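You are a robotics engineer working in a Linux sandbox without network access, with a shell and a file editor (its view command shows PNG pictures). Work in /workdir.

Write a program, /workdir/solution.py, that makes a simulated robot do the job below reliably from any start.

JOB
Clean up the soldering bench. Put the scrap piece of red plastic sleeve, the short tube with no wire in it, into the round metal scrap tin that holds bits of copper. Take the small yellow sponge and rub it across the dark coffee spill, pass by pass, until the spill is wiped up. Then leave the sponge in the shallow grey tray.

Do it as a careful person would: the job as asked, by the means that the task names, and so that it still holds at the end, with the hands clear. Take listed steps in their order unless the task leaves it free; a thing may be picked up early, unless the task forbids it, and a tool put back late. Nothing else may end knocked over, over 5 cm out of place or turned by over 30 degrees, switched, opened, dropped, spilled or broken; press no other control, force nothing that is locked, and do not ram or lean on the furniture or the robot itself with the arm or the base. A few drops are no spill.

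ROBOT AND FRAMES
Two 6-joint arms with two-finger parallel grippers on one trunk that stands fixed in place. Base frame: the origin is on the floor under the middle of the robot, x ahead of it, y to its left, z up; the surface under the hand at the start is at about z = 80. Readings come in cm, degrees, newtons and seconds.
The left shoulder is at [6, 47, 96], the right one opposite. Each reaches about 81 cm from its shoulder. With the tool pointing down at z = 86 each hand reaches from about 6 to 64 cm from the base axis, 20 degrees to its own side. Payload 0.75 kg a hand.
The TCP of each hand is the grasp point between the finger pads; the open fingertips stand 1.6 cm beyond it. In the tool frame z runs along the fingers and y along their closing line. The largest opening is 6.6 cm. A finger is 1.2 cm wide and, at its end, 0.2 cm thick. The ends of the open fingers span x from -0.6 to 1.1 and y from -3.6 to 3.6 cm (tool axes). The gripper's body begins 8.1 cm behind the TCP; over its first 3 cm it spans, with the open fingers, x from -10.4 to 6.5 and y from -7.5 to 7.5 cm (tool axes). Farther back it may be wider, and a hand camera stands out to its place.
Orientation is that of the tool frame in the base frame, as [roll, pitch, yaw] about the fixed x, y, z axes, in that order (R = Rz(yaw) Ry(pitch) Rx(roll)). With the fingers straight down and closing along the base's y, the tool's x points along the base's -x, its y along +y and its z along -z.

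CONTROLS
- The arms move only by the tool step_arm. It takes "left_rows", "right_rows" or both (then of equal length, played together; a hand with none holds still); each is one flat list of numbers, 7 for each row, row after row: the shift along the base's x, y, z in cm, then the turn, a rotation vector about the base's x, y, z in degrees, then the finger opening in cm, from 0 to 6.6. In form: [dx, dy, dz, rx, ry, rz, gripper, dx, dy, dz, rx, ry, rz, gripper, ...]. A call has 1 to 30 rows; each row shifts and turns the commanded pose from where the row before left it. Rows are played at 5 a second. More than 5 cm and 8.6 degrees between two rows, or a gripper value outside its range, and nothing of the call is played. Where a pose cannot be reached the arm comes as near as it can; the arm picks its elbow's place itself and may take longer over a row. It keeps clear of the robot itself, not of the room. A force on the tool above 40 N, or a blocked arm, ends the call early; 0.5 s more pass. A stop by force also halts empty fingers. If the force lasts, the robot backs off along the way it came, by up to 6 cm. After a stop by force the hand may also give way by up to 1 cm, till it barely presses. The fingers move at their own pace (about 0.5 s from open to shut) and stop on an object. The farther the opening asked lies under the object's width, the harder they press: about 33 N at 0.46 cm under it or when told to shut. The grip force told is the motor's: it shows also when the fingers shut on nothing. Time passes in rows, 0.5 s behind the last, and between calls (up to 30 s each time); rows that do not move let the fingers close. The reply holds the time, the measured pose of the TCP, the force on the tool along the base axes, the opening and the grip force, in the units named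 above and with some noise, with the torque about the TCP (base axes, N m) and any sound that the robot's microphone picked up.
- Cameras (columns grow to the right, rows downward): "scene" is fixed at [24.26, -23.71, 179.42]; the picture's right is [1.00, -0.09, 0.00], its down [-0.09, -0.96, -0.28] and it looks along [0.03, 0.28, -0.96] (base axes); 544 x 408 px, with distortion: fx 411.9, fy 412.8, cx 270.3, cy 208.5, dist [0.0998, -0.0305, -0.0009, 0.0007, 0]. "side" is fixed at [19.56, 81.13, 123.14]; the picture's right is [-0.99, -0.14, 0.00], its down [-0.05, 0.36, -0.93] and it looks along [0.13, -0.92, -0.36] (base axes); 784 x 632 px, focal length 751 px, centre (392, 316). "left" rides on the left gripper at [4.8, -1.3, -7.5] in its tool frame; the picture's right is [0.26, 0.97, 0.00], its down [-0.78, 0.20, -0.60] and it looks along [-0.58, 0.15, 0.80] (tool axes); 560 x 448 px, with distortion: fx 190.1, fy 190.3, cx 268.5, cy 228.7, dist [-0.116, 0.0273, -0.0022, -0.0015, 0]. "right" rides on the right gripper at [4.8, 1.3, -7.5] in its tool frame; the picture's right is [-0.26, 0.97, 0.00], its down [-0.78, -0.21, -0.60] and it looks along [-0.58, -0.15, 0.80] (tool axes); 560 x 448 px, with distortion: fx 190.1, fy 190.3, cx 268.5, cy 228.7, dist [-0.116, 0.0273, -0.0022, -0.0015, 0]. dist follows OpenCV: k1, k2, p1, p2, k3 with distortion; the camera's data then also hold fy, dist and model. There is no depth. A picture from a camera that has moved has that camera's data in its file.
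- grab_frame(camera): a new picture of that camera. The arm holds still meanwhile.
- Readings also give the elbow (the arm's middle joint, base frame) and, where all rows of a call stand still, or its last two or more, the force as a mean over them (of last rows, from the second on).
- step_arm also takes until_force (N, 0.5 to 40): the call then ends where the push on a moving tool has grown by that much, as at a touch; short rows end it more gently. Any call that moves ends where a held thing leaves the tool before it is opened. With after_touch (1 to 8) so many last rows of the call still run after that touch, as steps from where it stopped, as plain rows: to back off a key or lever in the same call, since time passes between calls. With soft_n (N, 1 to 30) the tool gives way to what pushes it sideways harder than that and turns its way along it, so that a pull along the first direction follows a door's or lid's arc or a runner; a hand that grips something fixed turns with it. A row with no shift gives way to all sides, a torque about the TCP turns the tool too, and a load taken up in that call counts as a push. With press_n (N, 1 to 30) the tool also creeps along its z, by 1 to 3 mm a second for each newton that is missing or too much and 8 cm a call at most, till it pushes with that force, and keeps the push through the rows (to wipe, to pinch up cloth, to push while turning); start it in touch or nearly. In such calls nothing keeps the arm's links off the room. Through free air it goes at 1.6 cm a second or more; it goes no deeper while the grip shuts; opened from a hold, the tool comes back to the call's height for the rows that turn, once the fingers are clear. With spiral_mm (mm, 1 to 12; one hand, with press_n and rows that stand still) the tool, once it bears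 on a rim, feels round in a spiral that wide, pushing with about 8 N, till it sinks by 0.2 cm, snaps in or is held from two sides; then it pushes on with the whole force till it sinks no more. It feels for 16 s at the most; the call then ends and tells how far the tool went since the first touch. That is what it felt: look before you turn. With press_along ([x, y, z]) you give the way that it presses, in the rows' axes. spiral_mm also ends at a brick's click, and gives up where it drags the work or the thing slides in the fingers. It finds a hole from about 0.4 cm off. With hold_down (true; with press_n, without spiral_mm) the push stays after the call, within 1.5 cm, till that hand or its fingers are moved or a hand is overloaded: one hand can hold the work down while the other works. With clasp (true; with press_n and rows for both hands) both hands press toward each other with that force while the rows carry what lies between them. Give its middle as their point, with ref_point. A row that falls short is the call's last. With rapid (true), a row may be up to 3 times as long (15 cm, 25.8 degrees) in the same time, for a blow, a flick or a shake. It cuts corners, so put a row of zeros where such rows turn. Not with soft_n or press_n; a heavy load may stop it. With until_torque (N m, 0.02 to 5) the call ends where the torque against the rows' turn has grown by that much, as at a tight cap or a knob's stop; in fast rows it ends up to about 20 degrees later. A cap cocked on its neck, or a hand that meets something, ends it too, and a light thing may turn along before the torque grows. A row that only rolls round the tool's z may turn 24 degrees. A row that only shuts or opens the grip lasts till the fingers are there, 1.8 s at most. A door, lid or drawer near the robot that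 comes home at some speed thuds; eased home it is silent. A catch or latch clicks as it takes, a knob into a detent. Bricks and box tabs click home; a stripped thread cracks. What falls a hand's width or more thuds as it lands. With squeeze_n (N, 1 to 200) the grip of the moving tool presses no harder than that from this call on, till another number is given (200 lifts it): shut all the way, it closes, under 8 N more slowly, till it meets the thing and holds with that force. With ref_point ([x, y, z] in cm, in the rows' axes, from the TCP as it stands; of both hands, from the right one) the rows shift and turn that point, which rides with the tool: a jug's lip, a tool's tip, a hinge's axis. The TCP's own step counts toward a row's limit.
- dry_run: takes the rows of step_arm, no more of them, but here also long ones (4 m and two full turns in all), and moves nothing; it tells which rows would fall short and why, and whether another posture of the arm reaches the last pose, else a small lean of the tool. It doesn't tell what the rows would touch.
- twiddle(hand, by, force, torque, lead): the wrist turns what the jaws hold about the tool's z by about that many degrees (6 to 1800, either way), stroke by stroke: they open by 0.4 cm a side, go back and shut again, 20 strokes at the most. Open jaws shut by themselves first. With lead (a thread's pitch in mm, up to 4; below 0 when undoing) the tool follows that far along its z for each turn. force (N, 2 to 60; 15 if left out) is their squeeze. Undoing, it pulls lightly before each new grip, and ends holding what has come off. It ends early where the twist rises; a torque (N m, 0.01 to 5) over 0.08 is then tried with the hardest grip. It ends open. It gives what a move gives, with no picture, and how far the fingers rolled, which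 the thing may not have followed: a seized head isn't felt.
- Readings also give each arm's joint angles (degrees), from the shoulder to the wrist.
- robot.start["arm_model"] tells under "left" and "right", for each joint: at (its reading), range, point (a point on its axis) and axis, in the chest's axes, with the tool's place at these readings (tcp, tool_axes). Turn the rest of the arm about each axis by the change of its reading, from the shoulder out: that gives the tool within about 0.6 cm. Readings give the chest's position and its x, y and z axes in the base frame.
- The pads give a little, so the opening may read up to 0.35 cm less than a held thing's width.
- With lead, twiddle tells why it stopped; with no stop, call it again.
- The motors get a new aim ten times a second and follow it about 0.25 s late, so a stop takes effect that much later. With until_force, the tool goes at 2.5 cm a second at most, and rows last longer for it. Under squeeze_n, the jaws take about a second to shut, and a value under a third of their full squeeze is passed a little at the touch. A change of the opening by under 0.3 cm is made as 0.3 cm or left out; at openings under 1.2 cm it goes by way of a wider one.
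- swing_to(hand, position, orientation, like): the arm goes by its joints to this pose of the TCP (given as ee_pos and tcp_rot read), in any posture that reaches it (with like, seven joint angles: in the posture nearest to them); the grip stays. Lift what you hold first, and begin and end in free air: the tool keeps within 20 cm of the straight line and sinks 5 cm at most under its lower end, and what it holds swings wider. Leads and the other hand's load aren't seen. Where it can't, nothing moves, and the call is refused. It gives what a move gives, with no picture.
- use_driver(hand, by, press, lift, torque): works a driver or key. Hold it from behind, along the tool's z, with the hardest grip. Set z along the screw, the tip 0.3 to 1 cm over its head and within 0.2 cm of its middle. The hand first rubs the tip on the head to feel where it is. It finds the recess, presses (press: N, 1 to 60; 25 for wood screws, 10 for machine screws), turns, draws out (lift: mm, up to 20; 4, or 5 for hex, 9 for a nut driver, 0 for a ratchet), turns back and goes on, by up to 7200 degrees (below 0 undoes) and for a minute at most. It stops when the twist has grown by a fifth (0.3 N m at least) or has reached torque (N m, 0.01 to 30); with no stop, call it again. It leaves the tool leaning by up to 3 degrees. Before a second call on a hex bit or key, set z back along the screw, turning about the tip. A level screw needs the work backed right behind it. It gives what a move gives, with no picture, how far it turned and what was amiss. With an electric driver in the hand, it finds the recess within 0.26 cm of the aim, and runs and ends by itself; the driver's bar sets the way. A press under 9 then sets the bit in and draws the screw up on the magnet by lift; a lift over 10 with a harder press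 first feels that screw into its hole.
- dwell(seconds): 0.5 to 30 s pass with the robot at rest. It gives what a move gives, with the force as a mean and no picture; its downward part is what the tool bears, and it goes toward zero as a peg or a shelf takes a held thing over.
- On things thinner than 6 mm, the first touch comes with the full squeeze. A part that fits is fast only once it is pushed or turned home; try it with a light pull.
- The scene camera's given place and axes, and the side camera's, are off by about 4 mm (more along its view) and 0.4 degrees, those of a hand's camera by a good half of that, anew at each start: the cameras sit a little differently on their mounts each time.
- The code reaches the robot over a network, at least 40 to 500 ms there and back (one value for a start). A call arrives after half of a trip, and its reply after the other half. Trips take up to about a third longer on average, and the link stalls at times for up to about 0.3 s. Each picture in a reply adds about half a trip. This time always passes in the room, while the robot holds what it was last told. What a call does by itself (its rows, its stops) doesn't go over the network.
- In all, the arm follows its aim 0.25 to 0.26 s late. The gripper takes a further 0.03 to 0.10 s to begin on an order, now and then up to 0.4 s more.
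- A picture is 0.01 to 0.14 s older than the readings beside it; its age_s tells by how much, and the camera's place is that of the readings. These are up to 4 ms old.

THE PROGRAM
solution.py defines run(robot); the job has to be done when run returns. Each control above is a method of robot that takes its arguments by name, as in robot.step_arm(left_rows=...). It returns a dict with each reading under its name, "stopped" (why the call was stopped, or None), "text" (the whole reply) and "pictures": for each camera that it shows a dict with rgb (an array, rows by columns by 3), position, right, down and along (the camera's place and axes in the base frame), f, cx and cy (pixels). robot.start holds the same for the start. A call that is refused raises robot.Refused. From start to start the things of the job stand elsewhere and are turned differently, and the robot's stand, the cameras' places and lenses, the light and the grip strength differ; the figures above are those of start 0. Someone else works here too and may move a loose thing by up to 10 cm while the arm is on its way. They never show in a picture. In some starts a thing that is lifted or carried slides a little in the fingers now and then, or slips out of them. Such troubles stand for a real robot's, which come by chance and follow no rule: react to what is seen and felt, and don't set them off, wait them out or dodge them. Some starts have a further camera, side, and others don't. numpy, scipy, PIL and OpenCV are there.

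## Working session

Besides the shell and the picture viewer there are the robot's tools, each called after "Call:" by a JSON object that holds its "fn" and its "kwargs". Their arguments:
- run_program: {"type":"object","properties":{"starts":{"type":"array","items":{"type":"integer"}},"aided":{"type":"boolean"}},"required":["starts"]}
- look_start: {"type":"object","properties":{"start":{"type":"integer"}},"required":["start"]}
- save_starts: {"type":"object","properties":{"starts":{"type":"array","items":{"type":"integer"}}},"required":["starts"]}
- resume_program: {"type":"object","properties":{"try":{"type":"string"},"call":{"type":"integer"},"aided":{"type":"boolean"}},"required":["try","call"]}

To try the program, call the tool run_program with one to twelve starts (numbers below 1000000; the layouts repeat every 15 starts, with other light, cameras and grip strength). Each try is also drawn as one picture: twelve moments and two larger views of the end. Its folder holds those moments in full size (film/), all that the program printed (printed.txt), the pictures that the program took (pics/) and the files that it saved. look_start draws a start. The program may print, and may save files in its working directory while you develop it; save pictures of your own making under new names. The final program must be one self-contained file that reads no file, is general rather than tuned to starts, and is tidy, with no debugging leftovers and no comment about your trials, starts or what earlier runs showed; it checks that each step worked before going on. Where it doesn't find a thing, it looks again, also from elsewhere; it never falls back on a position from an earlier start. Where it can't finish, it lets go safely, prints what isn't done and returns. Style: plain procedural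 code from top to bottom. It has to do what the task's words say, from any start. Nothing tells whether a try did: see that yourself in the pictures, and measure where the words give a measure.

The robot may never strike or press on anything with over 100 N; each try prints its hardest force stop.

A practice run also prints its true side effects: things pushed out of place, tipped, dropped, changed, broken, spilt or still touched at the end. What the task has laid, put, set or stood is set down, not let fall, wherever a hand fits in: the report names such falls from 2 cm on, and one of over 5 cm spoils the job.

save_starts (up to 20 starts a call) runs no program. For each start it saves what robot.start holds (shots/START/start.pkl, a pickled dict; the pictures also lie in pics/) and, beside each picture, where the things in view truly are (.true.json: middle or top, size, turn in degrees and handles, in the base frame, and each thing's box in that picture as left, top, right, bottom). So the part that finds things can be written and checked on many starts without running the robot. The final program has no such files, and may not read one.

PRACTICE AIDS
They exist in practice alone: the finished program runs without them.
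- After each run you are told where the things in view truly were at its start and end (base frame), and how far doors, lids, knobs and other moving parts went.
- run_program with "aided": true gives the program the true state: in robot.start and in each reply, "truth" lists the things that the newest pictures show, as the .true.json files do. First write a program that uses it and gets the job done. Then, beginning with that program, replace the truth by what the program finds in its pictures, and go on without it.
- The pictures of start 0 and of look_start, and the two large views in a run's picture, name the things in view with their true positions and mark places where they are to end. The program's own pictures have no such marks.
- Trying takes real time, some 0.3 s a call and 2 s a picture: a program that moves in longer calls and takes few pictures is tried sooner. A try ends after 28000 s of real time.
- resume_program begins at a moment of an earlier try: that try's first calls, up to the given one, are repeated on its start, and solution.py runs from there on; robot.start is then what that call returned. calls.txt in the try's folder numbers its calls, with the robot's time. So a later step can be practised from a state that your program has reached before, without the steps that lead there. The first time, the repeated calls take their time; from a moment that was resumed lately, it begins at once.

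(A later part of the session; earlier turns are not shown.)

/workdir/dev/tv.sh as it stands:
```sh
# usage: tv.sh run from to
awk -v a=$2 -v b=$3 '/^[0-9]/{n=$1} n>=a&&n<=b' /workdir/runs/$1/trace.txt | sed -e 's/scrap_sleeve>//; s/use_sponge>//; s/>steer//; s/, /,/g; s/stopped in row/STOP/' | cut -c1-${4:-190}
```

```bash
cd /workdir && bash dev/tv.sh 012_start54 196 240 230
```

```text
196 t283 wipe_spill>rub l d [9.7,7.11,-0.03] tip [40.26,10.41,80.54] [-180.0,20.7,126.0] F [-10.3,8.6,2.7] o 2.66 g 2.0  
197 t286 wipe_spill>rub l d [-9.76,-7.16,-0.05] tip [30.95,3.6,80.39] [178.4,20.1,125.7] F [-5.3,11.4,1.6] o 2.66 g 2.0  
198 t288 wipe_spill>rub l d [-1.65,1.39,0.1] tip [29.66,4.54,80.33] [179.8,20.8,125.6] F [8.7,-13.0,1.7] o 2.69 g 2.6  
199 t290 wipe_spill>rub l d [9.73,7.77,0.1] tip [31.48,6.49,80.37] [-179.5,20.5,125.6] F [1.3,-1.9,2.9] o 2.67 g 2.4 STOP 5 (left hand): the held thing left the tool; the commanded pose is now the measured one 
200 t292 wipe_spill>rub l d [7.88,5.82,0.1] tip [39.06,12.08,80.82] [-180.0,21.1,125.9] F [-8.9,10.4,2.1] o 2.66 g 2.2  
201 t296 wipe_spill>rub l d [-9.78,-7.14,-0.32] tip [29.7,5.23,80.57] [178.5,20.4,125.6] F [-5.8,12.9,1.4] o 2.66 g 2.1  
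202 t299 wipe_spill>rub l d [9.71,7.11,-0.08] tip [39.04,12.02,80.5] [-180.0,20.7,126.2] F [-10.5,8.6,2.2] o 2.66 g 2.1  
203 t302 wipe_spill>rub l d [-9.77,-7.07,-0.01] tip [29.76,5.38,80.34] [178.2,20.0,125.2] F [-4.6,11.6,1.8] o 2.66 g 2.2  
204 t304 wipe_spill>rub l d [-1.69,1.3,0.1] tip [28.45,6.23,80.33] [179.5,20.8,126.2] F [8.9,-12.0,0.9] o 2.67 g 2.8  
205 t306 wipe_spill>rub l d [9.72,7.78,0.1] tip [30.33,8.2,80.38] [-179.5,20.5,126.2] F [-1.8,2.6,0.9] o 2.64 g 0.5 STOP 5 (left hand): the held thing left the tool; the commanded pose is now the measured one 
     rub False
206 t308 wipe_spill>look_at_spill>travel>rise l d [0.0,0.0,15.21] tip [30.28,8.11,94.23] [-179.7,18.9,126.1] F [-1.2,0.2,-9.0] o 2.66 g 2.4  
207 t309 wipe_spill>look_at_spill>travel>rise l d [0.02,0.09,1.35] tip [30.35,8.07,95.69] [-179.7,20.2,126.1] F [-0.3,-0.7,-7.3] o 2.66 g 1.9  
208 t312 wipe_spill>look_at_spill>travel>glide l d [12.29,9.68,-0.5] tip [42.61,17.73,96.58] [-179.5,22.1,126.4] F [-11.8,7.6,-3.7] o 2.66 g 1.7  
209 t313 wipe_spill>look_at_spill>travel>glide l d [0.06,-0.02,-1.37] tip [42.92,17.75,95.69] [177.6,20.8,124.7] F [1.4,0.4,5.0] o 2.66 g 2.1  
     truth [('sleeve',[36.7,-17.5,81.6],50.0,42),('tin',[36.9,-17.4,82.5],48.0,0),('sponge',[44.0,17.0,95.6],None,None),('tray',[33.0,33.0,83.0],0.0,0)]
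210 PIC 19 left
     spill_remains 0
     held_offset 1.4500000000000797
     wipe_yaw -53.92474002864765
211 t316 wipe_spill>rub>carry>travel>glide l d [-12.31,-14.55,-8.99] tip [30.56,3.72,86.14] [177.3,19.5,125.5] F [-5.8,13.1,1.3] o 2.66 g 2.0  
212 t317 wipe_spill>rub>lower l d [0.03,-0.33,-2.74] tip [30.55,2.89,83.95] [178.9,20.6,126.2] F [0.8,-3.0,6.0] o 2.66 g 1.9  
213 t318 wipe_spill>rub>lower l d [0.03,0.21,-1.41] tip [30.55,3.08,82.45] [179.7,20.5,126.0] F [-0.4,-3.1,5.3] o 2.66 g 2.0  
214 t319 wipe_spill>rub>lower l d [0.01,0.07,-0.86] tip [30.53,3.11,81.62] [-179.7,20.9,126.2] F [1.4,-2.5,5.8] o 2.66 g 2.5  
215 t320 wipe_spill>rub>feel_down l d [0.0,0.0,-0.2] tip [30.53,3.19,81.28] [-179.7,20.6,126.2] F [-0.9,0.4,5.1] o 2.66 g 1.8  
216 t321 wipe_spill>rub>feel_down l d [0.0,0.0,-0.2] tip [30.52,3.16,81.17] [-179.7,20.7,126.2] F [0.9,-3.4,5.8] o 2.66 g 2.4  
217 t322 wipe_spill>rub>feel_down l d [0.0,0.0,-0.2] tip [30.54,3.16,80.98] [-179.7,20.7,126.2] F [0.7,-3.0,5.8] o 2.66 g 2.0  
218 t323 wipe_spill>rub>feel_down l d [0.0,0.0,-0.2] tip [30.54,3.13,80.78] [-179.7,20.7,126.2] F [1.6,-3.3,5.1] o 2.66 g 1.8  
219 t324 wipe_spill>rub>feel_down l d [0.0,0.0,-0.2] tip [30.56,3.12,80.66] [-179.6,20.7,126.2] F [0.6,-1.6,6.3] o 2.66 g 2.2  
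220 t324 wipe_spill>rub>feel_down l d [0.0,0.0,-0.2] tip [30.55,3.09,80.5] [-179.6,20.8,126.2] F [-0.3,-0.3,5.3] o 2.66 g 2.6  
221 t325 wipe_spill>rub>feel_down l d [0.0,0.0,-0.2] tip [30.57,3.07,80.4] [-179.6,20.9,126.2] F [1.1,-3.0,8.1] o 2.67 g 2.4  
222 t326 wipe_spill>rub>feel_down l d [0.0,0.0,-0.2] tip [30.6,3.06,80.35] [-179.6,21.0,126.2] F [-0.3,-0.9,10.9] o 2.67 g 2.8  
223 t327 wipe_spill>rub>feel_down l d [0.0,0.0,0.8] tip [30.59,3.07,80.35] [-179.7,20.9,126.0] F [-1.2,0.6,0.4] o 2.66 g 2.1  
     feel_down 80.15049986005272
224 t330 wipe_spill>rub l d [10.08,7.46,0.1] tip [40.33,10.77,80.62] [-179.7,20.3,126.1] F [-10.5,9.6,1.7] o 2.66 g 2.1  
225 t334 wipe_spill>rub l d [-9.78,-7.59,-0.13] tip [31.04,3.47,80.54] [178.2,20.1,125.8] F [-5.1,12.4,3.0] o 2.66 g 2.2  
226 t337 wipe_spill>rub l d [9.66,7.11,-0.05] tip [40.23,10.27,80.5] [179.9,20.6,125.8] F [-11.2,9.8,2.8] o 2.66 g 2.1  
227 t340 wipe_spill>rub l d [-9.67,-7.09,-0.01] tip [30.95,3.49,80.38] [178.5,20.2,125.8] F [-3.8,11.5,2.4] o 2.66 g 2.4  
228 t341 wipe_spill>rub l d [-1.59,1.42,0.1] tip [29.73,4.38,80.34] [179.9,21.0,126.3] F [8.4,-13.2,-0.2] o 2.67 g 2.5  
229 t344 wipe_spill>rub l d [9.72,7.85,0.1] tip [38.58,12.39,80.51] [-179.6,19.9,125.8] F [-9.7,8.1,0.1] o 2.66 g 2.1  
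230 t347 wipe_spill>rub l d [-9.27,-7.51,-0.02] tip [29.88,5.14,80.71] [178.6,20.6,125.6] F [-5.2,13.2,1.2] o 2.66 g 1.9  
231 t350 wipe_spill>rub l d [9.59,7.12,-0.22] tip [39.08,11.85,80.53] [179.8,20.8,126.0] F [-10.2,8.2,2.5] o 2.66 g 2.3  
232 t354 wipe_spill>rub l d [-9.74,-6.98,-0.04] tip [29.83,5.26,80.36] [178.6,20.4,126.1] F [-3.3,9.7,1.6] o 2.66 g 2.5  
233 t355 wipe_spill>rub l d [-1.71,1.33,0.1] tip [28.37,6.2,80.33] [179.4,20.6,125.8] F [9.6,-13.2,0.1] o 2.67 g 2.6  
234 t357 wipe_spill>rub l d [9.84,7.73,0.1] tip [30.37,8.14,80.38] [-179.5,20.3,126.0] F [-1.4,1.4,0.0] o 2.66 g 1.8 STOP 5 (left hand): the held thing left the tool; the commanded pose is now the measured one 
235 t360 wipe_spill>rub l d [7.81,5.78,0.1] tip [37.98,13.89,80.73] [180.0,21.0,126.1] F [-10.0,8.6,1.5] o 2.66 g 2.4  
236 t363 wipe_spill>rub l d [-9.88,-7.33,-0.23] tip [28.47,6.87,80.59] [178.2,20.3,125.3] F [-5.1,12.3,2.7] o 2.66 g 2.7  
237 t366 wipe_spill>rub l d [9.76,7.09,-0.1] tip [37.82,13.72,80.52] [-179.8,20.8,126.3] F [-9.6,8.6,2.3] o 2.66 g 1.8  
238 t369 wipe_spill>rub l d [-9.73,-7.16,-0.03] tip [28.51,6.91,80.38] [178.6,20.3,125.5] F [-4.1,11.4,2.3] o 2.66 g 2.6  
239 t371 wipe_spill>rub l d [-1.63,1.37,0.1] tip [27.18,7.8,80.34] [179.3,20.6,125.5] F [8.2,-12.3,-0.2] o 2.66 g 2.3  
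240 t374 wipe_spill>rub l d [9.8,7.83,0.1] tip [36.18,15.77,80.52] [-179.6,20.4,126.6] F [-8.7,6.2,1.1] o 2.66 g 2.2  
```

```bash
cd /workdir && cat > /tmp/chk.py <<'EOF'
import glob,re,ast,sys
import numpy as np
for r in sorted(glob.glob('runs/01[12]_start*')):
    seq={}
    offs=[];tilt=[]
    for l in open(r+'/trace.txt',errors='ignore'):
        if l.strip().startswith('truth'):
            for n,c,y,t in ast.literal_eval(l.strip()[6:]):
                s=seq.setdefault(n,[])
                if not s or np.linalg.norm(np.subtract(s[-1],c))>0.25: s.append(c)
        if 'held_offset' in l: offs.append(l.split()[-1][:5])
        if 'learn_tilt' in l: tilt.append(l.split('learn_tilt')[1].strip())
    print(r[5:],'sleeve on bench',[c for c in seq['sleeve'] if c[2]<81],'tin',len(seq['tin']),'sponge',[c for c in seq['sponge'] if c[2]<81.5],'off',offs,tilt)
EOF
python3 /tmp/chk.py
```

```text
011_start1 sleeve on bench [[31.2, -15.5, 80.7]] tin 1 sponge [[57.0, 19.0, 80.9]] off ['0.200', '0.200', '-0.84', '-0.94', '-0.94', '-0.84', '-0.94'] ['[ 3.1 -1.3  0. ]', '[2.1 0.  0. ]']
011_start12 sleeve on bench [[44.0, -9.6, 80.7]] tin 1 sponge [[52.0, 19.0, 80.9]] off ['-0.19', '-0.29', '-0.74', '-0.84', '-0.74', '-0.74', '-0.74'] ['[1.2 1.7 0. ]', '[ 1.8 -1.1  0. ]']
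011_start14 sleeve on bench [[41.7, -3.6, 80.7]] tin 1 sponge [[52.0, 19.0, 80.9]] off ['-0.19', '-0.09', '-0.34', '-0.44', '-0.34', '-0.34', '-0.44'] ['[0.3 0.6 0. ]', '[-2.8 -0.4  0. ]']
011_start4 sleeve on bench [[38.6, -11.6, 80.7]] tin 1 sponge [[52.0, 14.0, 80.9]] off ['0.100', '0.100', '-0.74', '-0.94', '-0.84', '-0.94', '-0.94'] ['[ 1.  -0.5  0. ]', '[6.7 3.9 0. ]']
011_start5 sleeve on bench [[44.9, -12.7, 80.7]] tin 1 sponge [[52.0, 19.0, 80.9]] off ['-0.09', '-0.09', '-0.04', '-0.14', '-0.14', '-0.04', '-0.24'] ['[-1.9 -1.6  0. ]', '[-2.1 -1.4  0. ]']
011_start9 sleeve on bench [[26.4, -5.8, 80.7]] tin 1 sponge [[52.0, 24.0, 80.9]] off ['-0.39', '-0.29', '-0.24', '-0.24', '-0.14', '-0.14', '-0.24'] ['[ 4.4 -2.4  0. ]', '[-2.2  3.6  0. ]']
012_start10 sleeve on bench [[33.6, -21.8, 80.7]] tin 1 sponge [[52.0, 19.0, 80.9]] off ['-0.19', '-0.19', '-0.74', '-0.84', '-0.64', '-0.74', '-0.84'] ['[ 1.5 -2.9  0. ]', '[-1.5  2.7  0. ]']
012_start13 sleeve on bench [[24.1, -9.5, 80.7]] tin 1 sponge [[52.0, 19.0, 80.9]] off ['-0.09', '-0.09', '-0.24', '-0.34', '-0.24', '-0.24', '-0.34'] ['[0.3 0.5 0. ]', '[-1.7 -2.6  0. ]']
012_start15 sleeve on bench [[43.6, -22.6, 80.7]] tin 1 sponge [[52.0, 19.0, 80.9]] off ['5.684', '5.684', '-0.34', '-0.44', '-0.34', '-0.34', '-0.54'] ['[ 2.8 -0.2  0. ]', '[ 0.6 -1.2  0. ]']
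012_start2 sleeve on bench [[30.3, -8.4, 80.7]] tin 1 sponge [[57.0, 19.0, 80.9]] off ['-0.19', '-0.19', '-0.64', '-0.74', '-0.64', '-0.54', '-0.74'] ['[2.1 1.2 0. ]', '[-0.9 -2.2  0. ]']
012_start26 sleeve on bench [[46.7, -2.0, 80.7]] tin 2 sponge [[57.0, 24.0, 80.9]] off ['-0.29', '-0.39', '-0.64', '-0.74', '-0.64', '-0.64', '-0.74'] ['[-2.1 -1.3  0. ]', '[0.2 0.5 0. ]']
012_start3 sleeve on bench [[44.0, -28.0, 80.7]] tin 1 sponge [[52.0, 14.0, 80.9]] off ['-0.09', '-0.09', '-0.64', '-0.64', '-0.44', '-0.54', '-0.64'] ['[-0.1  0.7  0. ]', '[-1.6 -1.8  0. ]']
012_start34 sleeve on bench [[38.6, -11.6, 80.7]] tin 1 sponge [[52.0, 14.0, 80.9]] off ['5.684', '-0.09', '-1.14', '-1.24', '-1.24', '-1.14', '-1.24'] ['[ 0.8 -0.6  0. ]', '[6.6 4.5 0. ]']
012_start42 sleeve on bench [[44.0, -9.6, 80.7]] tin 1 sponge [[52.0, 19.0, 80.9]] off ['-0.19', '-0.19', '-0.34', '-0.34', '-0.24', '-0.34', '-0.54'] ['[1.1 1.6 0. ]', '[ 1.9 -0.3  0. ]']
012_start54 sleeve on bench [[26.4, -5.8, 80.7]] tin 1 sponge [[52.0, 24.0, 80.9]] off ['-0.29', '-0.29', 'None', '1.450', '1.350', '1.550', '1.450', '1.550', '1.350'] ['[ 3.6 -2.4  0. ]', '[-2.1  3.7  0. ]', '[-0.6  5.5  0. ]']
012_start6 sleeve on bench [[31.3, -10.5, 80.7]] tin 1 sponge [[52.0, 14.0, 80.9]] off ['-0.69', '-0.69', '0.150', '0.150', '0.350', '0.150', '0.050'] ['[-0.4 -3.1  0. ]', '[-2.3 -0.4  0. ]']
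012_start7 sleeve on bench [[29.3, -4.9, 80.7]] tin 1 sponge [[57.0, 19.0, 80.9]] off ['-0.19', '5.684', '-0.64', '-0.84', '-0.74', '-0.74', '-0.84'] ['[2.8 1.3 0. ]', '[0.1 0.9 0. ]']
012_start8 sleeve on bench [[37.3, -13.3, 80.7]] tin 1 sponge [[52.0, 19.0, 80.9]] off ['0.100', '0.100', '-0.64', '-0.64', '-0.64', '-0.64', '-0.74'] ['[2.2 1.  0. ]', '[-0.4 -2.9  0. ]']
```

```bash
cd /workdir && bash dev/tv.sh 012_start54 62 142 200 | grep -v "^ *truth" | cut -c1-175
```

```text
62 t83 take_sponge>straddle>travel>glide l d [27.31,-28.49,-11.31] tip [52.04,23.58,94.54] [-179.7,15.2,102.0] F [-16.9,7.0,-4.1] o 6.59 g 0.0  
63 PIC 8 left
     find_sponge {'centre': [53.04,24.04],'angle': 98.84,'length': 5.93,'width': 4.49,'free': 1.0}
64 t84 take_sponge>straddle>lower l d [0.71,0.32,-4.0] tip [52.86,23.51,91.0] [180.0,15.3,99.7] F [2.9,-1.9,5.6] o 6.59 g 0.0  
65 t86 take_sponge>straddle>lower l d [0.13,0.36,-2.52] tip [52.97,23.99,88.48] [180.0,15.1,99.1] F [2.8,-2.2,5.4] o 6.59 g 0.1  
66 t87 take_sponge>straddle>lower l d [0.06,0.03,-1.0] tip [52.98,24.01,87.49] [-179.7,15.1,98.6] F [1.9,-1.4,5.6] o 6.59 g 0.1  
67 t88 take_sponge>straddle>lower l d [0.03,0.02,-0.68] tip [53.09,24.04,86.81] [-179.9,15.1,98.8] F [3.5,-1.1,5.4] o 6.59 g 0.1  
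68 PIC 9 left
     find_sponge {'centre': [52.48,24.0],'angle': 98.13,'length': 5.8,'width': 4.37,'free': 1.0}
     learn_tilt [-2.1  3.7  0. ]
69 t89 take_sponge>straddle>lower l d [-0.78,-0.05,-1.86] tip [52.13,24.22,83.55] [178.5,14.4,98.2] F [15.0,-5.0,-0.4] o 6.59 g 0.0  
70 PIC 10 left
     find_sponge {'centre': [51.94,23.75],'angle': 97.91,'length': 5.81,'width': 4.4,'free': 0.95}
71 t91 take_sponge>straddle>lower l d [-0.1,-0.31,-0.93] tip [52.06,24.0,82.4] [176.6,14.9,97.4] F [14.6,-4.6,-2.3] o 6.59 g 0.0  
72 t92 take_sponge>straddle>lower l d [-0.02,-0.16,-0.39] tip [51.97,23.84,81.95] [175.8,15.3,96.8] F [14.9,-5.8,-2.1] o 6.59 g 0.0  
73 t92 take_sponge>touch_bench>feel_down l d [0.0,0.0,-0.2] tip [51.92,23.87,81.84] [175.7,15.4,96.8] F [14.8,-4.8,-2.2] o 6.59 g 0.1  
74 t93 take_sponge>touch_bench>feel_down l d [0.0,0.0,-0.2] tip [51.95,23.85,81.84] [175.6,15.4,96.8] F [8.3,-2.5,-1.2] o 6.59 g 0.1  
75 t94 take_sponge>touch_bench>feel_down l d [0.0,0.0,-0.2] tip [52.03,23.81,81.87] [175.4,15.6,96.6] F [10.4,-4.1,-0.4] o 6.59 g 0.1  
76 t95 take_sponge>touch_bench>feel_down l d [0.0,0.0,-0.2] tip [52.14,23.79,81.9] [175.1,15.7,96.6] F [9.4,-2.8,1.3] o 6.59 g 0.2  
77 t96 take_sponge>touch_bench>feel_down l d [0.0,0.0,0.8] tip [51.93,23.8,81.85] [175.6,15.5,96.6] F [2.3,-0.6,-5.5] o 6.59 g 0.0  
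     feel_down 81.88744334672569
78 t97 take_sponge>rise l d [0.0,0.0,2.44] tip [51.67,23.86,83.71] [176.3,15.2,96.8] F [-0.9,1.0,-9.4] o 6.59 g 0.0  
79 t98 take_sponge>lower l d [0.26,-0.07,-1.27] tip [52.34,23.62,83.93] [174.7,16.0,96.5] F [5.7,-2.1,1.3] o 6.59 g 0.1  
80 t99 take_sponge>lower l d [-0.18,0.09,-0.88] tip [52.39,23.64,83.88] [174.5,16.0,96.4] F [0.0,0.2,4.7] o 6.59 g 0.0  
81 t100 take_sponge>lower l d [-0.21,0.07,-0.85] tip [52.2,23.73,83.07] [175.1,15.6,96.7] F [4.0,-1.4,5.9] o 6.59 g 0.1  
82 t101 take_sponge>lower l d [-0.09,0.02,-0.63] tip [52.1,23.79,82.49] [175.6,15.3,96.8] F [3.2,-0.1,5.7] o 6.59 g 0.0  
83 t103 take_sponge>grip l d [0.0,0.0,0.0] tip [52.07,23.8,82.4] [175.5,15.3,96.5] F [2.3,-0.5,4.9] o 2.59 g 0.1  
84 t105 take_sponge>rise l d [0.0,0.0,7.89] tip [51.61,23.89,87.92] [177.6,14.2,96.7] F [-0.9,1.2,-8.4] o 2.59 g 0.1  
85 t106 take_sponge>rise l d [0.28,-0.05,2.36] tip [52.11,23.82,90.28] [176.2,14.6,97.1] F [-0.3,1.0,-8.4] o 2.59 g 0.0  
86 PIC 11 left
     held_offset None
87 t108 take_sponge>let_go>grip l d [0.0,0.0,0.0] tip [52.14,23.71,90.44] [176.2,14.9,97.2] F [2.9,-2.4,-7.1] o 5.79 g 0.3  
88 t109 take_sponge>let_go>rise l d [0.0,0.0,6.86] tip [52.38,23.49,97.16] [176.4,15.0,96.9] F [-0.7,-1.0,-8.4] o 5.79 g 0.0  
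89 t113 survey>overviews>park>travel>glide l d [-27.23,28.11,10.79] tip [25.62,52.26,110.24] [173.5,1.0,177.8] F [8.4,1.2,5.2] o 5.79 g 0.0  
90 t114 survey>overviews>park>travel>glide l d [-0.59,-0.08,-2.34] tip [24.8,52.22,108.08] [176.6,2.1,-179.4] F [8.8,0.6,7.6] o 5.79 g 0.1  
91 PIC 12 scene
     find_sponge {'centre': [52.25,23.21],'angle': 101.69,'length': 6.03,'width': 4.55,'free': 1.0}
     find_tray {'centre': [33.6,32.2],'angle': 0,'score': 0.699999988079071}
92 t120 take_sponge>straddle>travel>glide l d [27.43,-28.51,-11.25] tip [52.03,23.33,96.31] [177.9,18.6,102.8] F [-16.8,6.6,-4.8] o 6.59 g 0.0  
93 PIC 13 left
     find_sponge {'centre': [51.76,24.54],'angle': 98.43,'length': 5.37,'width': 4.06,'free': 1.0}
94 t122 take_sponge>straddle>lower l d [-0.11,0.8,-3.98] tip [51.84,23.74,92.86] [176.4,17.4,98.1] F [2.6,-1.8,6.0] o 6.59 g 0.0  
95 t123 take_sponge>straddle>lower l d [0.02,0.52,-2.48] tip [51.9,24.34,90.37] [175.8,15.8,97.4] F [4.1,-1.3,5.2] o 6.59 g 0.0  
96 t125 take_sponge>straddle>lower l d [-0.02,0.13,-1.0] tip [51.89,24.56,89.29] [175.7,15.5,97.2] F [3.5,-2.4,5.8] o 6.59 g 0.1  
97 t126 take_sponge>straddle>lower l d [-0.01,-0.01,-0.6] tip [51.93,24.57,88.72] [175.6,15.5,97.3] F [3.5,-0.2,5.3] o 6.59 g 0.0  
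98 PIC 14 left
     find_sponge {'centre': [51.62,24.81],'angle': 98.13,'length': 5.08,'width': 3.86,'free': 1.0}
     learn_tilt [-0.6  5.5  0. ]
99 t127 take_sponge>straddle>lower l d [-0.22,0.34,-1.88] tip [51.69,24.84,86.92] [175.0,16.4,96.8] F [3.0,-0.8,5.8] o 6.59 g 0.0  
100 t128 take_sponge>straddle>lower l d [-0.05,0.14,-0.79] tip [51.62,24.91,86.04] [174.9,17.2,96.8] F [2.2,-1.6,5.2] o 6.59 g 0.1  
101 t129 take_sponge>straddle>lower l d [0.01,0.08,-0.43] tip [51.68,24.91,85.62] [175.0,17.4,96.8] F [2.9,-2.2,5.6] o 6.59 g 0.0  
102 PIC 15 left
     find_sponge {'centre': [51.35,25.31],'angle': 98.13,'length': 4.73,'width': 3.68,'free': 0.97}
103 t130 take_sponge>straddle>lower l d [-0.14,0.24,-1.02] tip [51.52,25.21,84.65] [175.0,17.4,96.8] F [3.5,-0.4,6.0] o 6.59 g 0.1  
104 t131 take_sponge>straddle>lower l d [-0.02,0.03,-0.74] tip [51.5,25.27,83.96] [174.7,17.7,96.5] F [3.0,-2.8,5.5] o 6.59 g 0.2  
105 t132 take_sponge>touch_bench>feel_down l d [0.0,0.0,-0.2] tip [51.53,25.26,83.66] [174.7,17.7,96.6] F [3.8,-2.0,6.6] o 6.59 g 0.1  
106 t133 take_sponge>touch_bench>feel_down l d [0.0,0.0,-0.2] tip [51.56,25.24,83.51] [174.7,17.8,96.7] F [3.1,-1.0,5.8] o 6.59 g 0.0  
107 t134 take_sponge>touch_bench>feel_down l d [0.0,0.0,-0.2] tip [51.56,25.25,83.34] [174.6,17.8,96.7] F [4.3,-1.2,6.2] o 6.59 g 0.1  
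108 t135 take_sponge>touch_bench>feel_down l d [0.0,0.0,-0.2] tip [51.51,25.26,83.1] [174.7,17.8,96.6] F [2.7,-1.1,6.1] o 6.59 g 0.0  
109 t136 take_sponge>touch_bench>feel_down l d [0.0,0.0,-0.2] tip [51.5,25.28,82.91] [174.7,17.8,96.7] F [3.3,-1.3,6.2] o 6.59 g 0.1  
110 t136 take_sponge>touch_bench>feel_down l d [0.0,0.0,-0.2] tip [51.48,25.3,82.65] [174.8,17.7,96.7] F [1.6,-0.3,5.7] o 6.59 g 0.1  
111 t137 take_sponge>touch_bench>feel_down l d [0.0,0.0,-0.2] tip [51.53,25.26,82.44] [174.8,17.7,96.6] F [2.2,-1.5,5.7] o 6.59 g 0.1  
112 t138 take_sponge>touch_bench>feel_down l d [0.0,0.0,-0.2] tip [51.51,25.29,82.24] [174.7,17.8,96.7] F [3.9,-1.0,5.9] o 6.59 g 0.0  
113 t139 take_sponge>touch_bench>feel_down l d [0.0,0.0,-0.2] tip [51.5,25.32,82.05] [174.7,17.7,96.7] F [2.9,-1.3,5.9] o 6.59 g 0.1  
114 t140 take_sponge>touch_bench>feel_down l d [0.0,0.0,-0.2] tip [51.5,25.3,81.84] [174.7,17.7,96.6] F [4.2,-1.8,6.0] o 6.59 g 0.0  
115 t141 take_sponge>touch_bench>feel_down l d [0.0,0.0,-0.2] tip [51.46,25.33,81.66] [174.7,17.7,96.6] F [2.8,-1.2,5.4] o 6.59 g 0.0  
116 t142 take_sponge>touch_bench>feel_down l d [0.0,0.0,-0.2] tip [51.41,25.34,81.35] [174.9,17.6,96.7] F [-0.6,-0.6,5.0] o 6.59 g 0.1  
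117 t143 take_sponge>touch_bench>feel_down l d [0.0,0.0,-0.2] tip [51.48,25.34,81.22] [174.8,17.7,96.6] F [1.3,-1.0,6.2] o 6.59 g 0.1  
118 t144 take_sponge>touch_bench>feel_down l d [0.0,0.0,-0.2] tip [51.45,25.35,81.01] [174.9,17.6,96.7] F [-0.2,1.0,5.4] o 6.59 g 0.0  
119 t144 take_sponge>touch_bench>feel_down l d [0.0,0.0,-0.2] tip [51.48,25.34,80.81] [174.8,17.7,96.7] F [3.4,-1.0,4.3] o 6.59 g 0.1  
120 t145 take_sponge>touch_bench>feel_down l d [0.0,0.0,-0.2] tip [51.44,25.37,80.56] [174.9,17.6,96.7] F [-0.9,0.3,5.4] o 6.59 g 0.0  
121 t146 take_sponge>touch_bench>feel_down l d [0.0,0.0,-0.2] tip [51.46,25.35,80.48] [174.8,17.7,96.7] F [-0.2,0.1,5.3] o 6.59 g 0.0  
122 t147 take_sponge>touch_bench>feel_down l d [0.0,0.0,-0.2] tip [51.47,25.33,80.25] [174.8,17.7,96.7] F [0.6,0.0,5.9] o 6.59 g 0.1  
123 t148 take_sponge>touch_bench>feel_down l d [0.0,0.0,-0.2] tip [51.49,25.32,80.18] [174.8,17.7,96.6] F [-1.2,1.3,9.8] o 6.59 g 0.0  
124 t149 take_sponge>touch_bench>feel_down l d [0.0,0.0,-0.2] tip [51.5,25.31,80.17] [174.8,17.8,96.6] F [2.8,-0.1,12.4] o 6.59 g 0.1  
125 t150 take_sponge>touch_bench>feel_down l d [0.0,0.0,0.8] tip [51.49,25.33,80.18] [174.9,17.8,96.9] F [-0.2,0.8,2.4] o 6.59 g 0.1  
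     feel_down 78.25991252492115
126 t151 take_sponge>rise l d [0.0,-0.0,2.39] tip [50.74,25.63,80.83] [176.9,16.7,97.3] F [-1.7,0.8,-8.8] o 6.59 g 0.1  
127 t152 take_sponge>rise l d [0.48,-0.19,1.73] tip [51.4,25.44,82.52] [175.6,17.2,96.9] F [-0.5,0.0,-8.2] o 6.59 g 0.1  
128 t153 take_sponge>lower l d [0.05,-0.12,-1.08] tip [51.89,25.26,82.57] [173.9,17.9,96.5] F [12.1,-2.9,0.1] o 6.59 g 0.1  
129 t154 take_sponge>lower l d [-0.26,-0.01,-1.1] tip [51.7,25.16,82.28] [173.7,18.1,96.5] F [6.4,-2.2,4.2] o 6.59 g 0.0  
130 t155 take_sponge>lower l d [-0.12,0.06,-0.93] tip [51.62,25.22,81.64] [174.2,17.9,96.7] F [-2.4,1.0,3.4] o 6.59 g 0.2  
131 t156 take_sponge>lower l d [-0.07,0.02,-0.91] tip [51.55,25.28,80.63] [174.5,17.4,96.5] F [-1.5,1.4,5.0] o 6.59 g 0.0  
132 t158 take_sponge>grip l d [0.0,0.0,0.0] tip [51.53,25.26,80.59] [174.5,17.4,96.5] F [1.6,0.4,3.5] o 2.48 g 2.6  
133 t159 take_sponge>rise l d [-0.0,0.0,7.98] tip [51.12,25.35,86.41] [176.5,16.3,97.0] F [-1.0,0.6,-9.1] o 2.46 g 2.4  
134 t160 take_sponge>rise l d [0.24,-0.04,2.15] tip [51.44,25.13,88.64] [175.4,17.0,96.4] F [-1.0,-0.1,-9.6] o 2.46 g 2.3  
135 PIC 16 left
     held_offset 1.4500000000000797
136 t162 wipe_spill>look_at_spill>travel>rise l d [0.0,0.0,6.93] tip [51.77,25.03,95.62] [175.4,17.1,96.3] F [0.2,-0.8,-7.1] o 2.46 g 2.6  
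137 t164 wipe_spill>look_at_spill>travel>glide l d [-9.27,-7.28,-0.45] tip [43.02,18.1,95.89] [172.6,16.4,124.3] F [13.2,-9.8,1.6] o 2.46 g 1.7  
138 PIC 17 left
     spill_remains 4364
     held_offset 1.3500000000000782
     wipe_yaw -53.508323619153686
139 t168 wipe_spill>rub>carry>travel>glide l d [-12.29,-14.83,-9.22] tip [30.46,3.59,87.85] [177.1,21.0,126.4] F [-5.0,12.0,0.9] o 2.46 g 2.8  
140 t169 wipe_spill>rub>lower l d [0.17,-0.33,-3.75] tip [30.61,2.77,84.55] [179.0,21.5,126.7] F [0.6,-3.5,6.6] o 2.46 g 1.9  
141 t170 wipe_spill>rub>lower l d [0.05,0.21,-1.77] tip [30.68,2.91,82.74] [-179.9,20.8,126.5] F [0.8,-3.0,5.2] o 2.46 g 2.1  
142 t171 wipe_spill>rub>lower l d [-0.02,0.11,-1.15] tip [30.59,3.0,81.57] [-179.8,20.7,126.5] F [0.5,-2.4,5.2] o 2.46 g 1.6  
```

```bash
cd /workdir && cat > /tmp/touch.py <<'EOF'
import glob,re,ast,sys
import numpy as np
pat=re.compile(r'^(\d+) t\d+ (\S+) ([lr]) d (\[.*?\]) tip (\[.*?\]) (\[.*?\]) F (\[.*?\])')
for r in sorted(glob.glob('runs/01[12]_start*')):
    rows=[]
    for l in open(r+'/trace.txt',errors='ignore'):
        m=pat.match(l)
        if m: rows.append((int(m[1]),m[2],m[3],eval(m[4]),eval(m[5]),eval(m[7])))
    i=0;out=[]
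    while i<len(rows):
        if rows[i][1].endswith('feel_down'):
            j=i
            while j<len(rows) and rows[j][1].endswith('feel_down') and rows[j][3][2]<0: j+=1
            k=i-1; pre=[]
            while 'lower' in rows[k][1]:
                pre.append((rows[k-1][4][2]-rows[k][4][2],-rows[k][3][2],rows[k][5][2])); k-=1
            free=[f for s,d,f in pre if s>0.6*d]
            name=rows[i][1].split('>')[1][:11]+('>rub' if 'rub' in rows[i][1] else '')
            out.append('  %-15s %s lowerF %-28s z %.2f  F %s'%(name,rows[i][2],[round(f) for f in free[::-1]],rows[j-1][4][2],' '.join('%.0f%s'%(rows[q][5][2],'*' if rows[q-1][4][2]-rows[q][4][2]<0.085 else '') for q in range(i,j))))
            i=j+1
        else: i+=1
    print(r[5:]); print('\n'.join(out))
EOF
python3 /tmp/touch.py | cut -c1-150
```

```text
011_start1
  take_sleeve     r lowerF [7, 7, 6, 6, 4, 5, 3, 6]     z 79.88  F 6 6 5 6 6 6 5 11* 14*
  set_in_tin      r lowerF [2, 4, 7, 6, 7, 7]           z 80.66  F 6 6 7 7 6 6 6 7 6 6 11 15*
  take_sponge     l lowerF [5, 3, 2, 1, 5, 4, 5, 2, 3]  z 80.45  F 4 5 5 5 5 8* 10*
  wipe_spill>rub  l lowerF [6, 5, 5]                    z 80.46  F 4 4 4 5 6 5 6* 7 8 8*
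  wipe_spill>rub  l lowerF [5, 6, 5]                    z 80.41  F 6 6 5 6 6 5 7 7 7* 7* 9
  set_in_tray     l lowerF [0, 6, 6, 5, 7]              z 82.75  F 7 7 7 7* 9 11* 14*
011_start12
  take_sleeve     r lowerF [4, 6, 3, 5, 6, 3, 1, 6, 5]  z 79.94  F 3 4 4 4 5 6 6 9*
  set_in_tin      r lowerF [6, 6, 7, 6, 5]              z 81.36  F 7 6 6 6 6 6 6 11* 15*
  take_sponge     l lowerF [7, 6, 7, 6, 4, 0, 6, 5]     z 80.36  F 6 5 6 5 5 7 10*
  wipe_spill>rub  l lowerF [6, 6, 6]                    z 80.31  F 6 5 5 6 6 7 6 7 8 9* 10*
  wipe_spill>rub  l lowerF [6, 2, 6]                    z 80.21  F 5 6 6 6 5 6 6 6 7 7 8* 10
  set_in_tray     l lowerF [7, 6, 9, 8, 8]              z 82.51  F 8 8 8 8 9 11 13* 17*
011_start14
  take_sleeve     r lowerF [6, -2, -4, 0, 5, 2, 2, 4, 2] z 79.91  F 3 3 3 4* 3 5 6* 5 9*
  set_in_tin      r lowerF [1, 6, 5, 6, 6, 6]           z 81.27  F 6 6 6 6 5 6 6 8 12*
  take_sponge     l lowerF [7, 5, 6, 5, 6, 6, 6, 5]     z 80.11  F 6 4 5 5* 6 7 14* 14*
  wipe_spill>rub  l lowerF [5, 6, 6]                    z 80.39  F 6 6 5 5 5 7 6 7* 9*
  wipe_spill>rub  l lowerF [4, 6, 6]                    z 80.37  F 4 5 5 6 5 6 6 6 10* 12*
  set_in_tray     l lowerF [7, 6, 7, 8, 7]              z 82.59  F 7 7 8 8 9 12* 15*
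011_start4
  take_sleeve     r lowerF [7, 7, 7, 4, 6, 6, 6, 6, 6]  z 80.02  F 7 6 6 6 5 5 10 10*
  set_in_tin      r lowerF [8, 7, 8, 7, 7, 7]           z 81.41  F 8 7 7 7 7 7 10 19*
  take_sponge     l lowerF [0, 6, 5, 1, -4, -2, -1]     z 81.47  F -1* 1* 1* 4*
  wipe_spill>rub  l lowerF [6, 6, 6]                    z 81.32  F 6 6 7 8* 8 9* 10*
  wipe_spill>rub  l lowerF [2, 5, 5]                    z 81.30  F 4 4 6 7* 7* 6* 14
  set_in_tray     l lowerF [6, 5, 6, 4, 8]              z 83.50  F 8 9 11* 3* 5* 8*
011_start5
  take_sleeve     r lowerF [5, 5, 6, 5, 1, 2, 5, 6]     z 80.01  F 4 6 3 6* 5 4 8* 8*
  set_in_tin      r lowerF [5, 5, 6, 6, 6, 6]           z 81.42  F 6 6 5 6 6 6 10 15*
  take_sponge     l lowerF [6, 6, 6, 6, 3, 2, 2, 4]     z 80.03  F 6 6 5 5 5 4 5 7 11*
  wipe_spill>rub  l lowerF [6, 2, 4]                    z 80.04  F 5 4 4 5 5 6 6 7 8 8* 9*
  wipe_spill>rub  l lowerF [6, 5, 5]                    z 79.98  F 5 5 4 4 5* 5 6 6 6 6 7 8 10*
  set_in_tray     l lowerF [5, 7, 7, 7, 6]              z 82.29  F 7 7 7* 7 8 10 10 12 15*
011_start9
  take_sleeve     r lowerF [5, 5, 6, 5, 2, 4, 4, 3]     z 79.91  F 3 4 3 4 5 4 5 4 8 11*
  set_in_tin      r lowerF [-2, -1, 0, 5, 6, 6]         z 81.40  F 5 6 5 5 6 5 7 10 14*
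  take_sponge     l lowerF [0, 6, 6, 7, 1, -4, 2]       z 80.11  F 3* 4 4 4 5* 5 5 8 10*
  wipe_spill>rub  l lowerF [6, 5, 6]                    z 80.24  F 6 7 6 5 6 6 6 7 6 8 12 16*
  wipe_spill>rub  l lowerF [5, 6, 6]                    z 80.26  F 5 5 5 6 6 6 6 7 8 8 13*
  set_in_tray     l lowerF [7, 8, 7, 7, 8]              z 82.73  F 8 8 9 10 10 13* 19*
012_start10
  take_sleeve     r lowerF [6, 6, 6, 6, 0, 1, 3, 3]     z 80.03  F 4* 6 6 6 6 5 6 5 6 6 10 16*
  set_in_tin      r lowerF [6, 6, 6, 7, 6, 6]           z 81.47  F 6 6 6 6 5 6 7 12* 16*
  take_sponge     l lowerF [3, 6, 6, 6, 2, 0, 3]        z 80.51  F 4 4 4 4* 5 6 6 6 5 9 11*
  wipe_spill>rub  l lowerF [4, 6, 5]                    z 81.00  F 6 6 7 6 7 8* 10*
  wipe_spill>rub  l lowerF [6, 7, 6]                    z 80.89  F 5 6 5 7* 8 8 8 11*
  set_in_tray     l lowerF [1, 7, 8, 7, 6]              z 82.99  F 7 9 8 9 8 13* 16*
012_start13
  take_sleeve     r lowerF [7, 6, 7, 5, 7, 6, 6, 7, 6]  z 80.02  F 6 6 6 7 6 6 7 6* 5 10 14* 17*
  set_in_tin      r lowerF [7, 6, 7, 6, 6, 6]           z 81.45  F 5 6 6 6 6 6 9 14*
  take_sponge     l lowerF [7, 6, 6, 7, 1, 1, 2, 4, 5]  z 80.07  F 6* 6 6 5 5 6 5 6 6 5 12* 14*
  wipe_spill>rub  l lowerF [6, 6, 6]                    z 79.94  F 7 6 5 6 7 6 7 8 9* 9* 11*
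  wipe_spill>rub  l lowerF [6, 6, 5]                    z 80.02  F 6 5* 6 6 6 6 7 8 8* 9*
  set_in_tray     l lowerF [8, 7, 7, 8, 8]              z 82.34  F 8 8 8 9 9 11 -2 4* 8* 12*
012_start15
  take_sleeve     r lowerF [8, 5, 7, 6, 6, 6, 8, 6]     z 80.03  F 6 6 5 6 6 6 6 6 6 6 10* 14*
  set_in_tin      r lowerF [3, 8, 8, 2, 6]              z 81.45  F 7 7 7 8 7 8 8 15* 18*
  take_sponge     l lowerF [6, 6, 4, 6, 4, 4, 6, 4]     z 80.24  F 5* 5 5 6 6 6 6 5 6 10* 13*
  wipe_spill>rub  l lowerF [1, 6, 6]                    z 80.41  F 5 6 6 7 7 8 8 9 11*
  wipe_spill>rub  l lowerF [6, 6, 1]                    z 80.24  F 4 4 4 4* 6 7 8* 10*
  set_in_tray     l lowerF [5, 8, 7, 8, 8]              z 82.45  F 8 7 8 7 8 9 10 13*
012_start2
  take_sleeve     r lowerF [6, 7, 6, 6, 6, 6, 6, 6]     z 80.07  F 6 5 6 5 7 6 6 6 8 13* 16*
  set_in_tin      r lowerF [5, 7, 6, 6, 6, 7]           z 81.40  F 6 6 6 8 6 5 5 10* 12*
  take_sponge     l lowerF [1, 1, 7, 5, -2, 1, 3, 6, 5] z 80.13  F 6 6* 3 6 6 6 5 6 5 10* 13*
  wipe_spill>rub  l lowerF [8, 7, 6]                    z 80.10  F 5 5 7 7 6 7 8 9* 9 10* 10*
  wipe_spill>rub  l lowerF [6, 6, 7]                    z 80.04  F 6 7 6 6 6 7 7 8 8* 10*
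  set_in_tray     l lowerF [6, 7, 7, 7, 7]              z 82.36  F 7 7 7 8 7 9 10 12* 15*
012_start26
  take_sleeve     r lowerF [-2, -2, -2, 0, 1, 0, 5]     z 80.31  F 5 5 5 5* 6 5 6 6 10* 11*
  set_in_tin      r lowerF [6, 7, 7, 7, 6]              z 81.40  F 6 7 7 7 6 7 7 6 10* 12
  take_sponge     l lowerF [6, 6, 6, 6, 6, 5, 4, 3]     z 80.39  F 5 5 4 4 5 5 5 6 9* 11*
  wipe_spill>rub  l lowerF [6, 6, 6]                    z 80.47  F 6 6 5 7 7 6 7 9* 9* 15*
  wipe_spill>rub  l lowerF [6, 6, 6]                    z 80.47  F 5 5 6* 6 6 7 7 11* 15*
  set_in_tray     l lowerF [5, 7, 7, 7, 7]              z 82.63  F 7 9 9 8 8 9 12* 15*
012_start3
  take_sleeve     r lowerF [6, 6, 6, 6, 6, 6, 6, 6]     z 80.02  F 6 6 4 6 6 6 5 6 6 9* 13*
  set_in_tin      r lowerF [6, 6, 8, 6, 7, 6]           z 81.42  F 7 7 7 7* 7 6 8 13* 21*
  take_sponge     l lowerF [4, 6, 6, 6, 1, 2, 4, 5, 5]  z 80.14  F 5* 5 5 5* 5 4 4 5 5 8* 11*
  wipe_spill>rub  l lowerF [6, 5, 0]                    z 80.10  F 4 4* 4* 6 5 6 6 6* 7 8*
  wipe_spill>rub  l lowerF [5, 5, 6]                    z 80.11  F 3 5* 5 5* 4 6 6 6 10*
  set_in_tray     l lowerF [6, 5, 7, 7, 6]              z 82.51  F 7 7 6 6 7 9 14*
012_start34
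  take_sleeve     r lowerF [6, 6, 7, 8, 6, 4, 6, 5, 5]  z 79.98  F 4 5 5 5 6 5 6 5 6 5 10* 15*
  set_in_tin      r lowerF [7, 7, 7, 8, 8, 7]           z 81.39  F 7 7 8 7 6 6 14* 20*
  take_sponge     l lowerF [0, 3, 4, 4, -4, -6]         z 81.99  F -3* -3* -3* -2* -2*
  wipe_spill>rub  l lowerF [5, 5, 4]                    z 81.56  F 4 4 5 6 6 6 7 7 7 9 9* 9
  wipe_spill>rub  l lowerF [4, 2, 4]                    z 81.48  F 4 5 6 5 5 5 5 6 7 7 6 7 8 10*
  set_in_tray     l lowerF [7, 7, 6, 6, 7]              z 83.43  F 7 6 7 6 6 7 8 8 9 10 11 14* 18*
012_start42
  take_sleeve     r lowerF [6, 6, 6, 4, 3, 1, 2, 6, 1]  z 79.95  F 2 2 4* 4 3 6* 4 7 5 5 6 12* 13*
  set_in_tin      r lowerF [3, 6, 6, 6, 7]              z 81.49  F 5 6 6 6 5 7 10* 13*
  take_sponge     l lowerF [6, 6, 6, 6, 6, 5, 4, 4]     z 80.39  F 5 5 5 6 5 6 5 5 6* 7 11*
  wipe_spill>rub  l lowerF [6, 6, 6]                    z 80.22  F 7 6 5 6 6 6 7 6 10* 14*
  wipe_spill>rub  l lowerF [5, 5, 6]                    z 80.20  F 5 5 5 5 6 6 6 7 7 14*
  set_in_tray     l lowerF [7, 7, 8, 7, 7]              z 82.53  F 8 7 7 8 7 8 10 16*
012_start54
  take_sleeve     r lowerF [5, 6, 6, 5, 1, 2, 3, 4, 4]  z 79.87  F 4 3 5 5 5 6 5 5 5 5 8 10* 13*
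  set_in_tin      r lowerF [0, 5, 6, 5, 5]              z 81.36  F 6 6 6 5 4 5 8* 12*
  take_sponge     l lowerF [6, 5, 6, 5, 0, -2, -2]      z 81.90  F -2 -1* -0* 1*
  take_sponge     l lowerF [6, 5, 6, 5, 6, 5, 6, 6, 6]  z 80.17  F 7 6 6 6 6 6 6 6 6 6 5 5 6 5 4 5 5* 6 10* 12*
  wipe_spill>rub  l lowerF [7, 5, 5]                    z 80.34  F 5 6 6 6 6 6 7 10* 13*
  wipe_spill>rub  l lowerF [6, 5, 5]                    z 80.34  F 5 6 6 6 6 7 7 10*
  wipe_spill>rub  l lowerF [6, 5, 6]                    z 80.35  F 5 6 6 5 6 5 8 11*
  set_in_tray     l lowerF [6, 7, 7, 8, 8]              z 82.81  F 8 8 8 9 12 16* 20*
012_start6
  take_sleeve     r lowerF [6, 5, 6, 5, 0, 2, 2, 2]     z 79.97  F 4 4 4 4 4* 4 5 5 4 4 5 7 11* 16*
  set_in_tin      r lowerF [5, 6, 7, 6, 6, 7]           z 81.69  F 7 6 5 6 6 10 15*
  take_sponge     l lowerF [6, 4, 5, 6, 4, 5, 6, 4]     z 80.00  F 5 4 5* 5 5 4 6* 5 6* 6 13*
  wipe_spill>rub  l lowerF [6, 5, 5]                    z 80.06  F 5 5* 5 4 5 6 6* 10*
  wipe_spill>rub  l lowerF [6, 5, 5]                    z 80.07  F 4 5 5 6 6 4 6 10*
  set_in_tray     l lowerF [4, 7, 6, 7, 7]              z 82.50  F 6 7 6 7 7 9* 14*
012_start7
  take_sleeve     r lowerF [6, 6, 6, 6, 5, 6, 6, 6]     z 79.93  F 5 6 6 5 6 5 7 6 6 6 10 14*
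  set_in_tin      r lowerF [7, 8, 7, 7, 7]              z 81.39  F 8 8 7 8 8 8 13* 19*
  take_sponge     l lowerF [1, 1, -2, -1, 5, 5, 6, 4, 6] z 80.39  F 6 4 5* 5 5 5 4 6 8* 11*
  wipe_spill>rub  l lowerF [5, 5, 5]                    z 80.71  F 6 5 5 5 6 7* 8* 9*
  wipe_spill>rub  l lowerF [5, 6, 4]                    z 80.49  F 5 6 6 6 6 7 7 8* 8 10*
  set_in_tray     l lowerF [3, 6, 5, 6, 6]              z 82.81  F 7 7 7 8 7 11 12*
012_start8
  take_sleeve     r lowerF [6, 6, 6, 6, 6, 5, 3, 6]     z 79.95  F 6 6 6 6 6 6 6 6 5 8 11* 16*
  set_in_tin      r lowerF [6, 2, 2, 6, 6, 7]           z 81.49  F 7 7 6 6 7 10* 12
  take_sponge     l lowerF [7, 6, 5, 5, 0, 0, 2, 2]     z 80.31  F 3* 3 3 4 6* 5 5 5 6 6 7 11* 13*
  wipe_spill>rub  l lowerF [3, 5, 6, 6]                 z 80.34  F 5 5 6 5 6 7 8 9* 9
  wipe_spill>rub  l lowerF [5, 5, 6]                    z 80.21  F 6 5 5 6 6* 6 6 7 9* 13*
  set_in_tray     l lowerF [6, 7, 7, 7, 7]              z 82.35  F 8 7 7 8 7 8 9 12 14*
```

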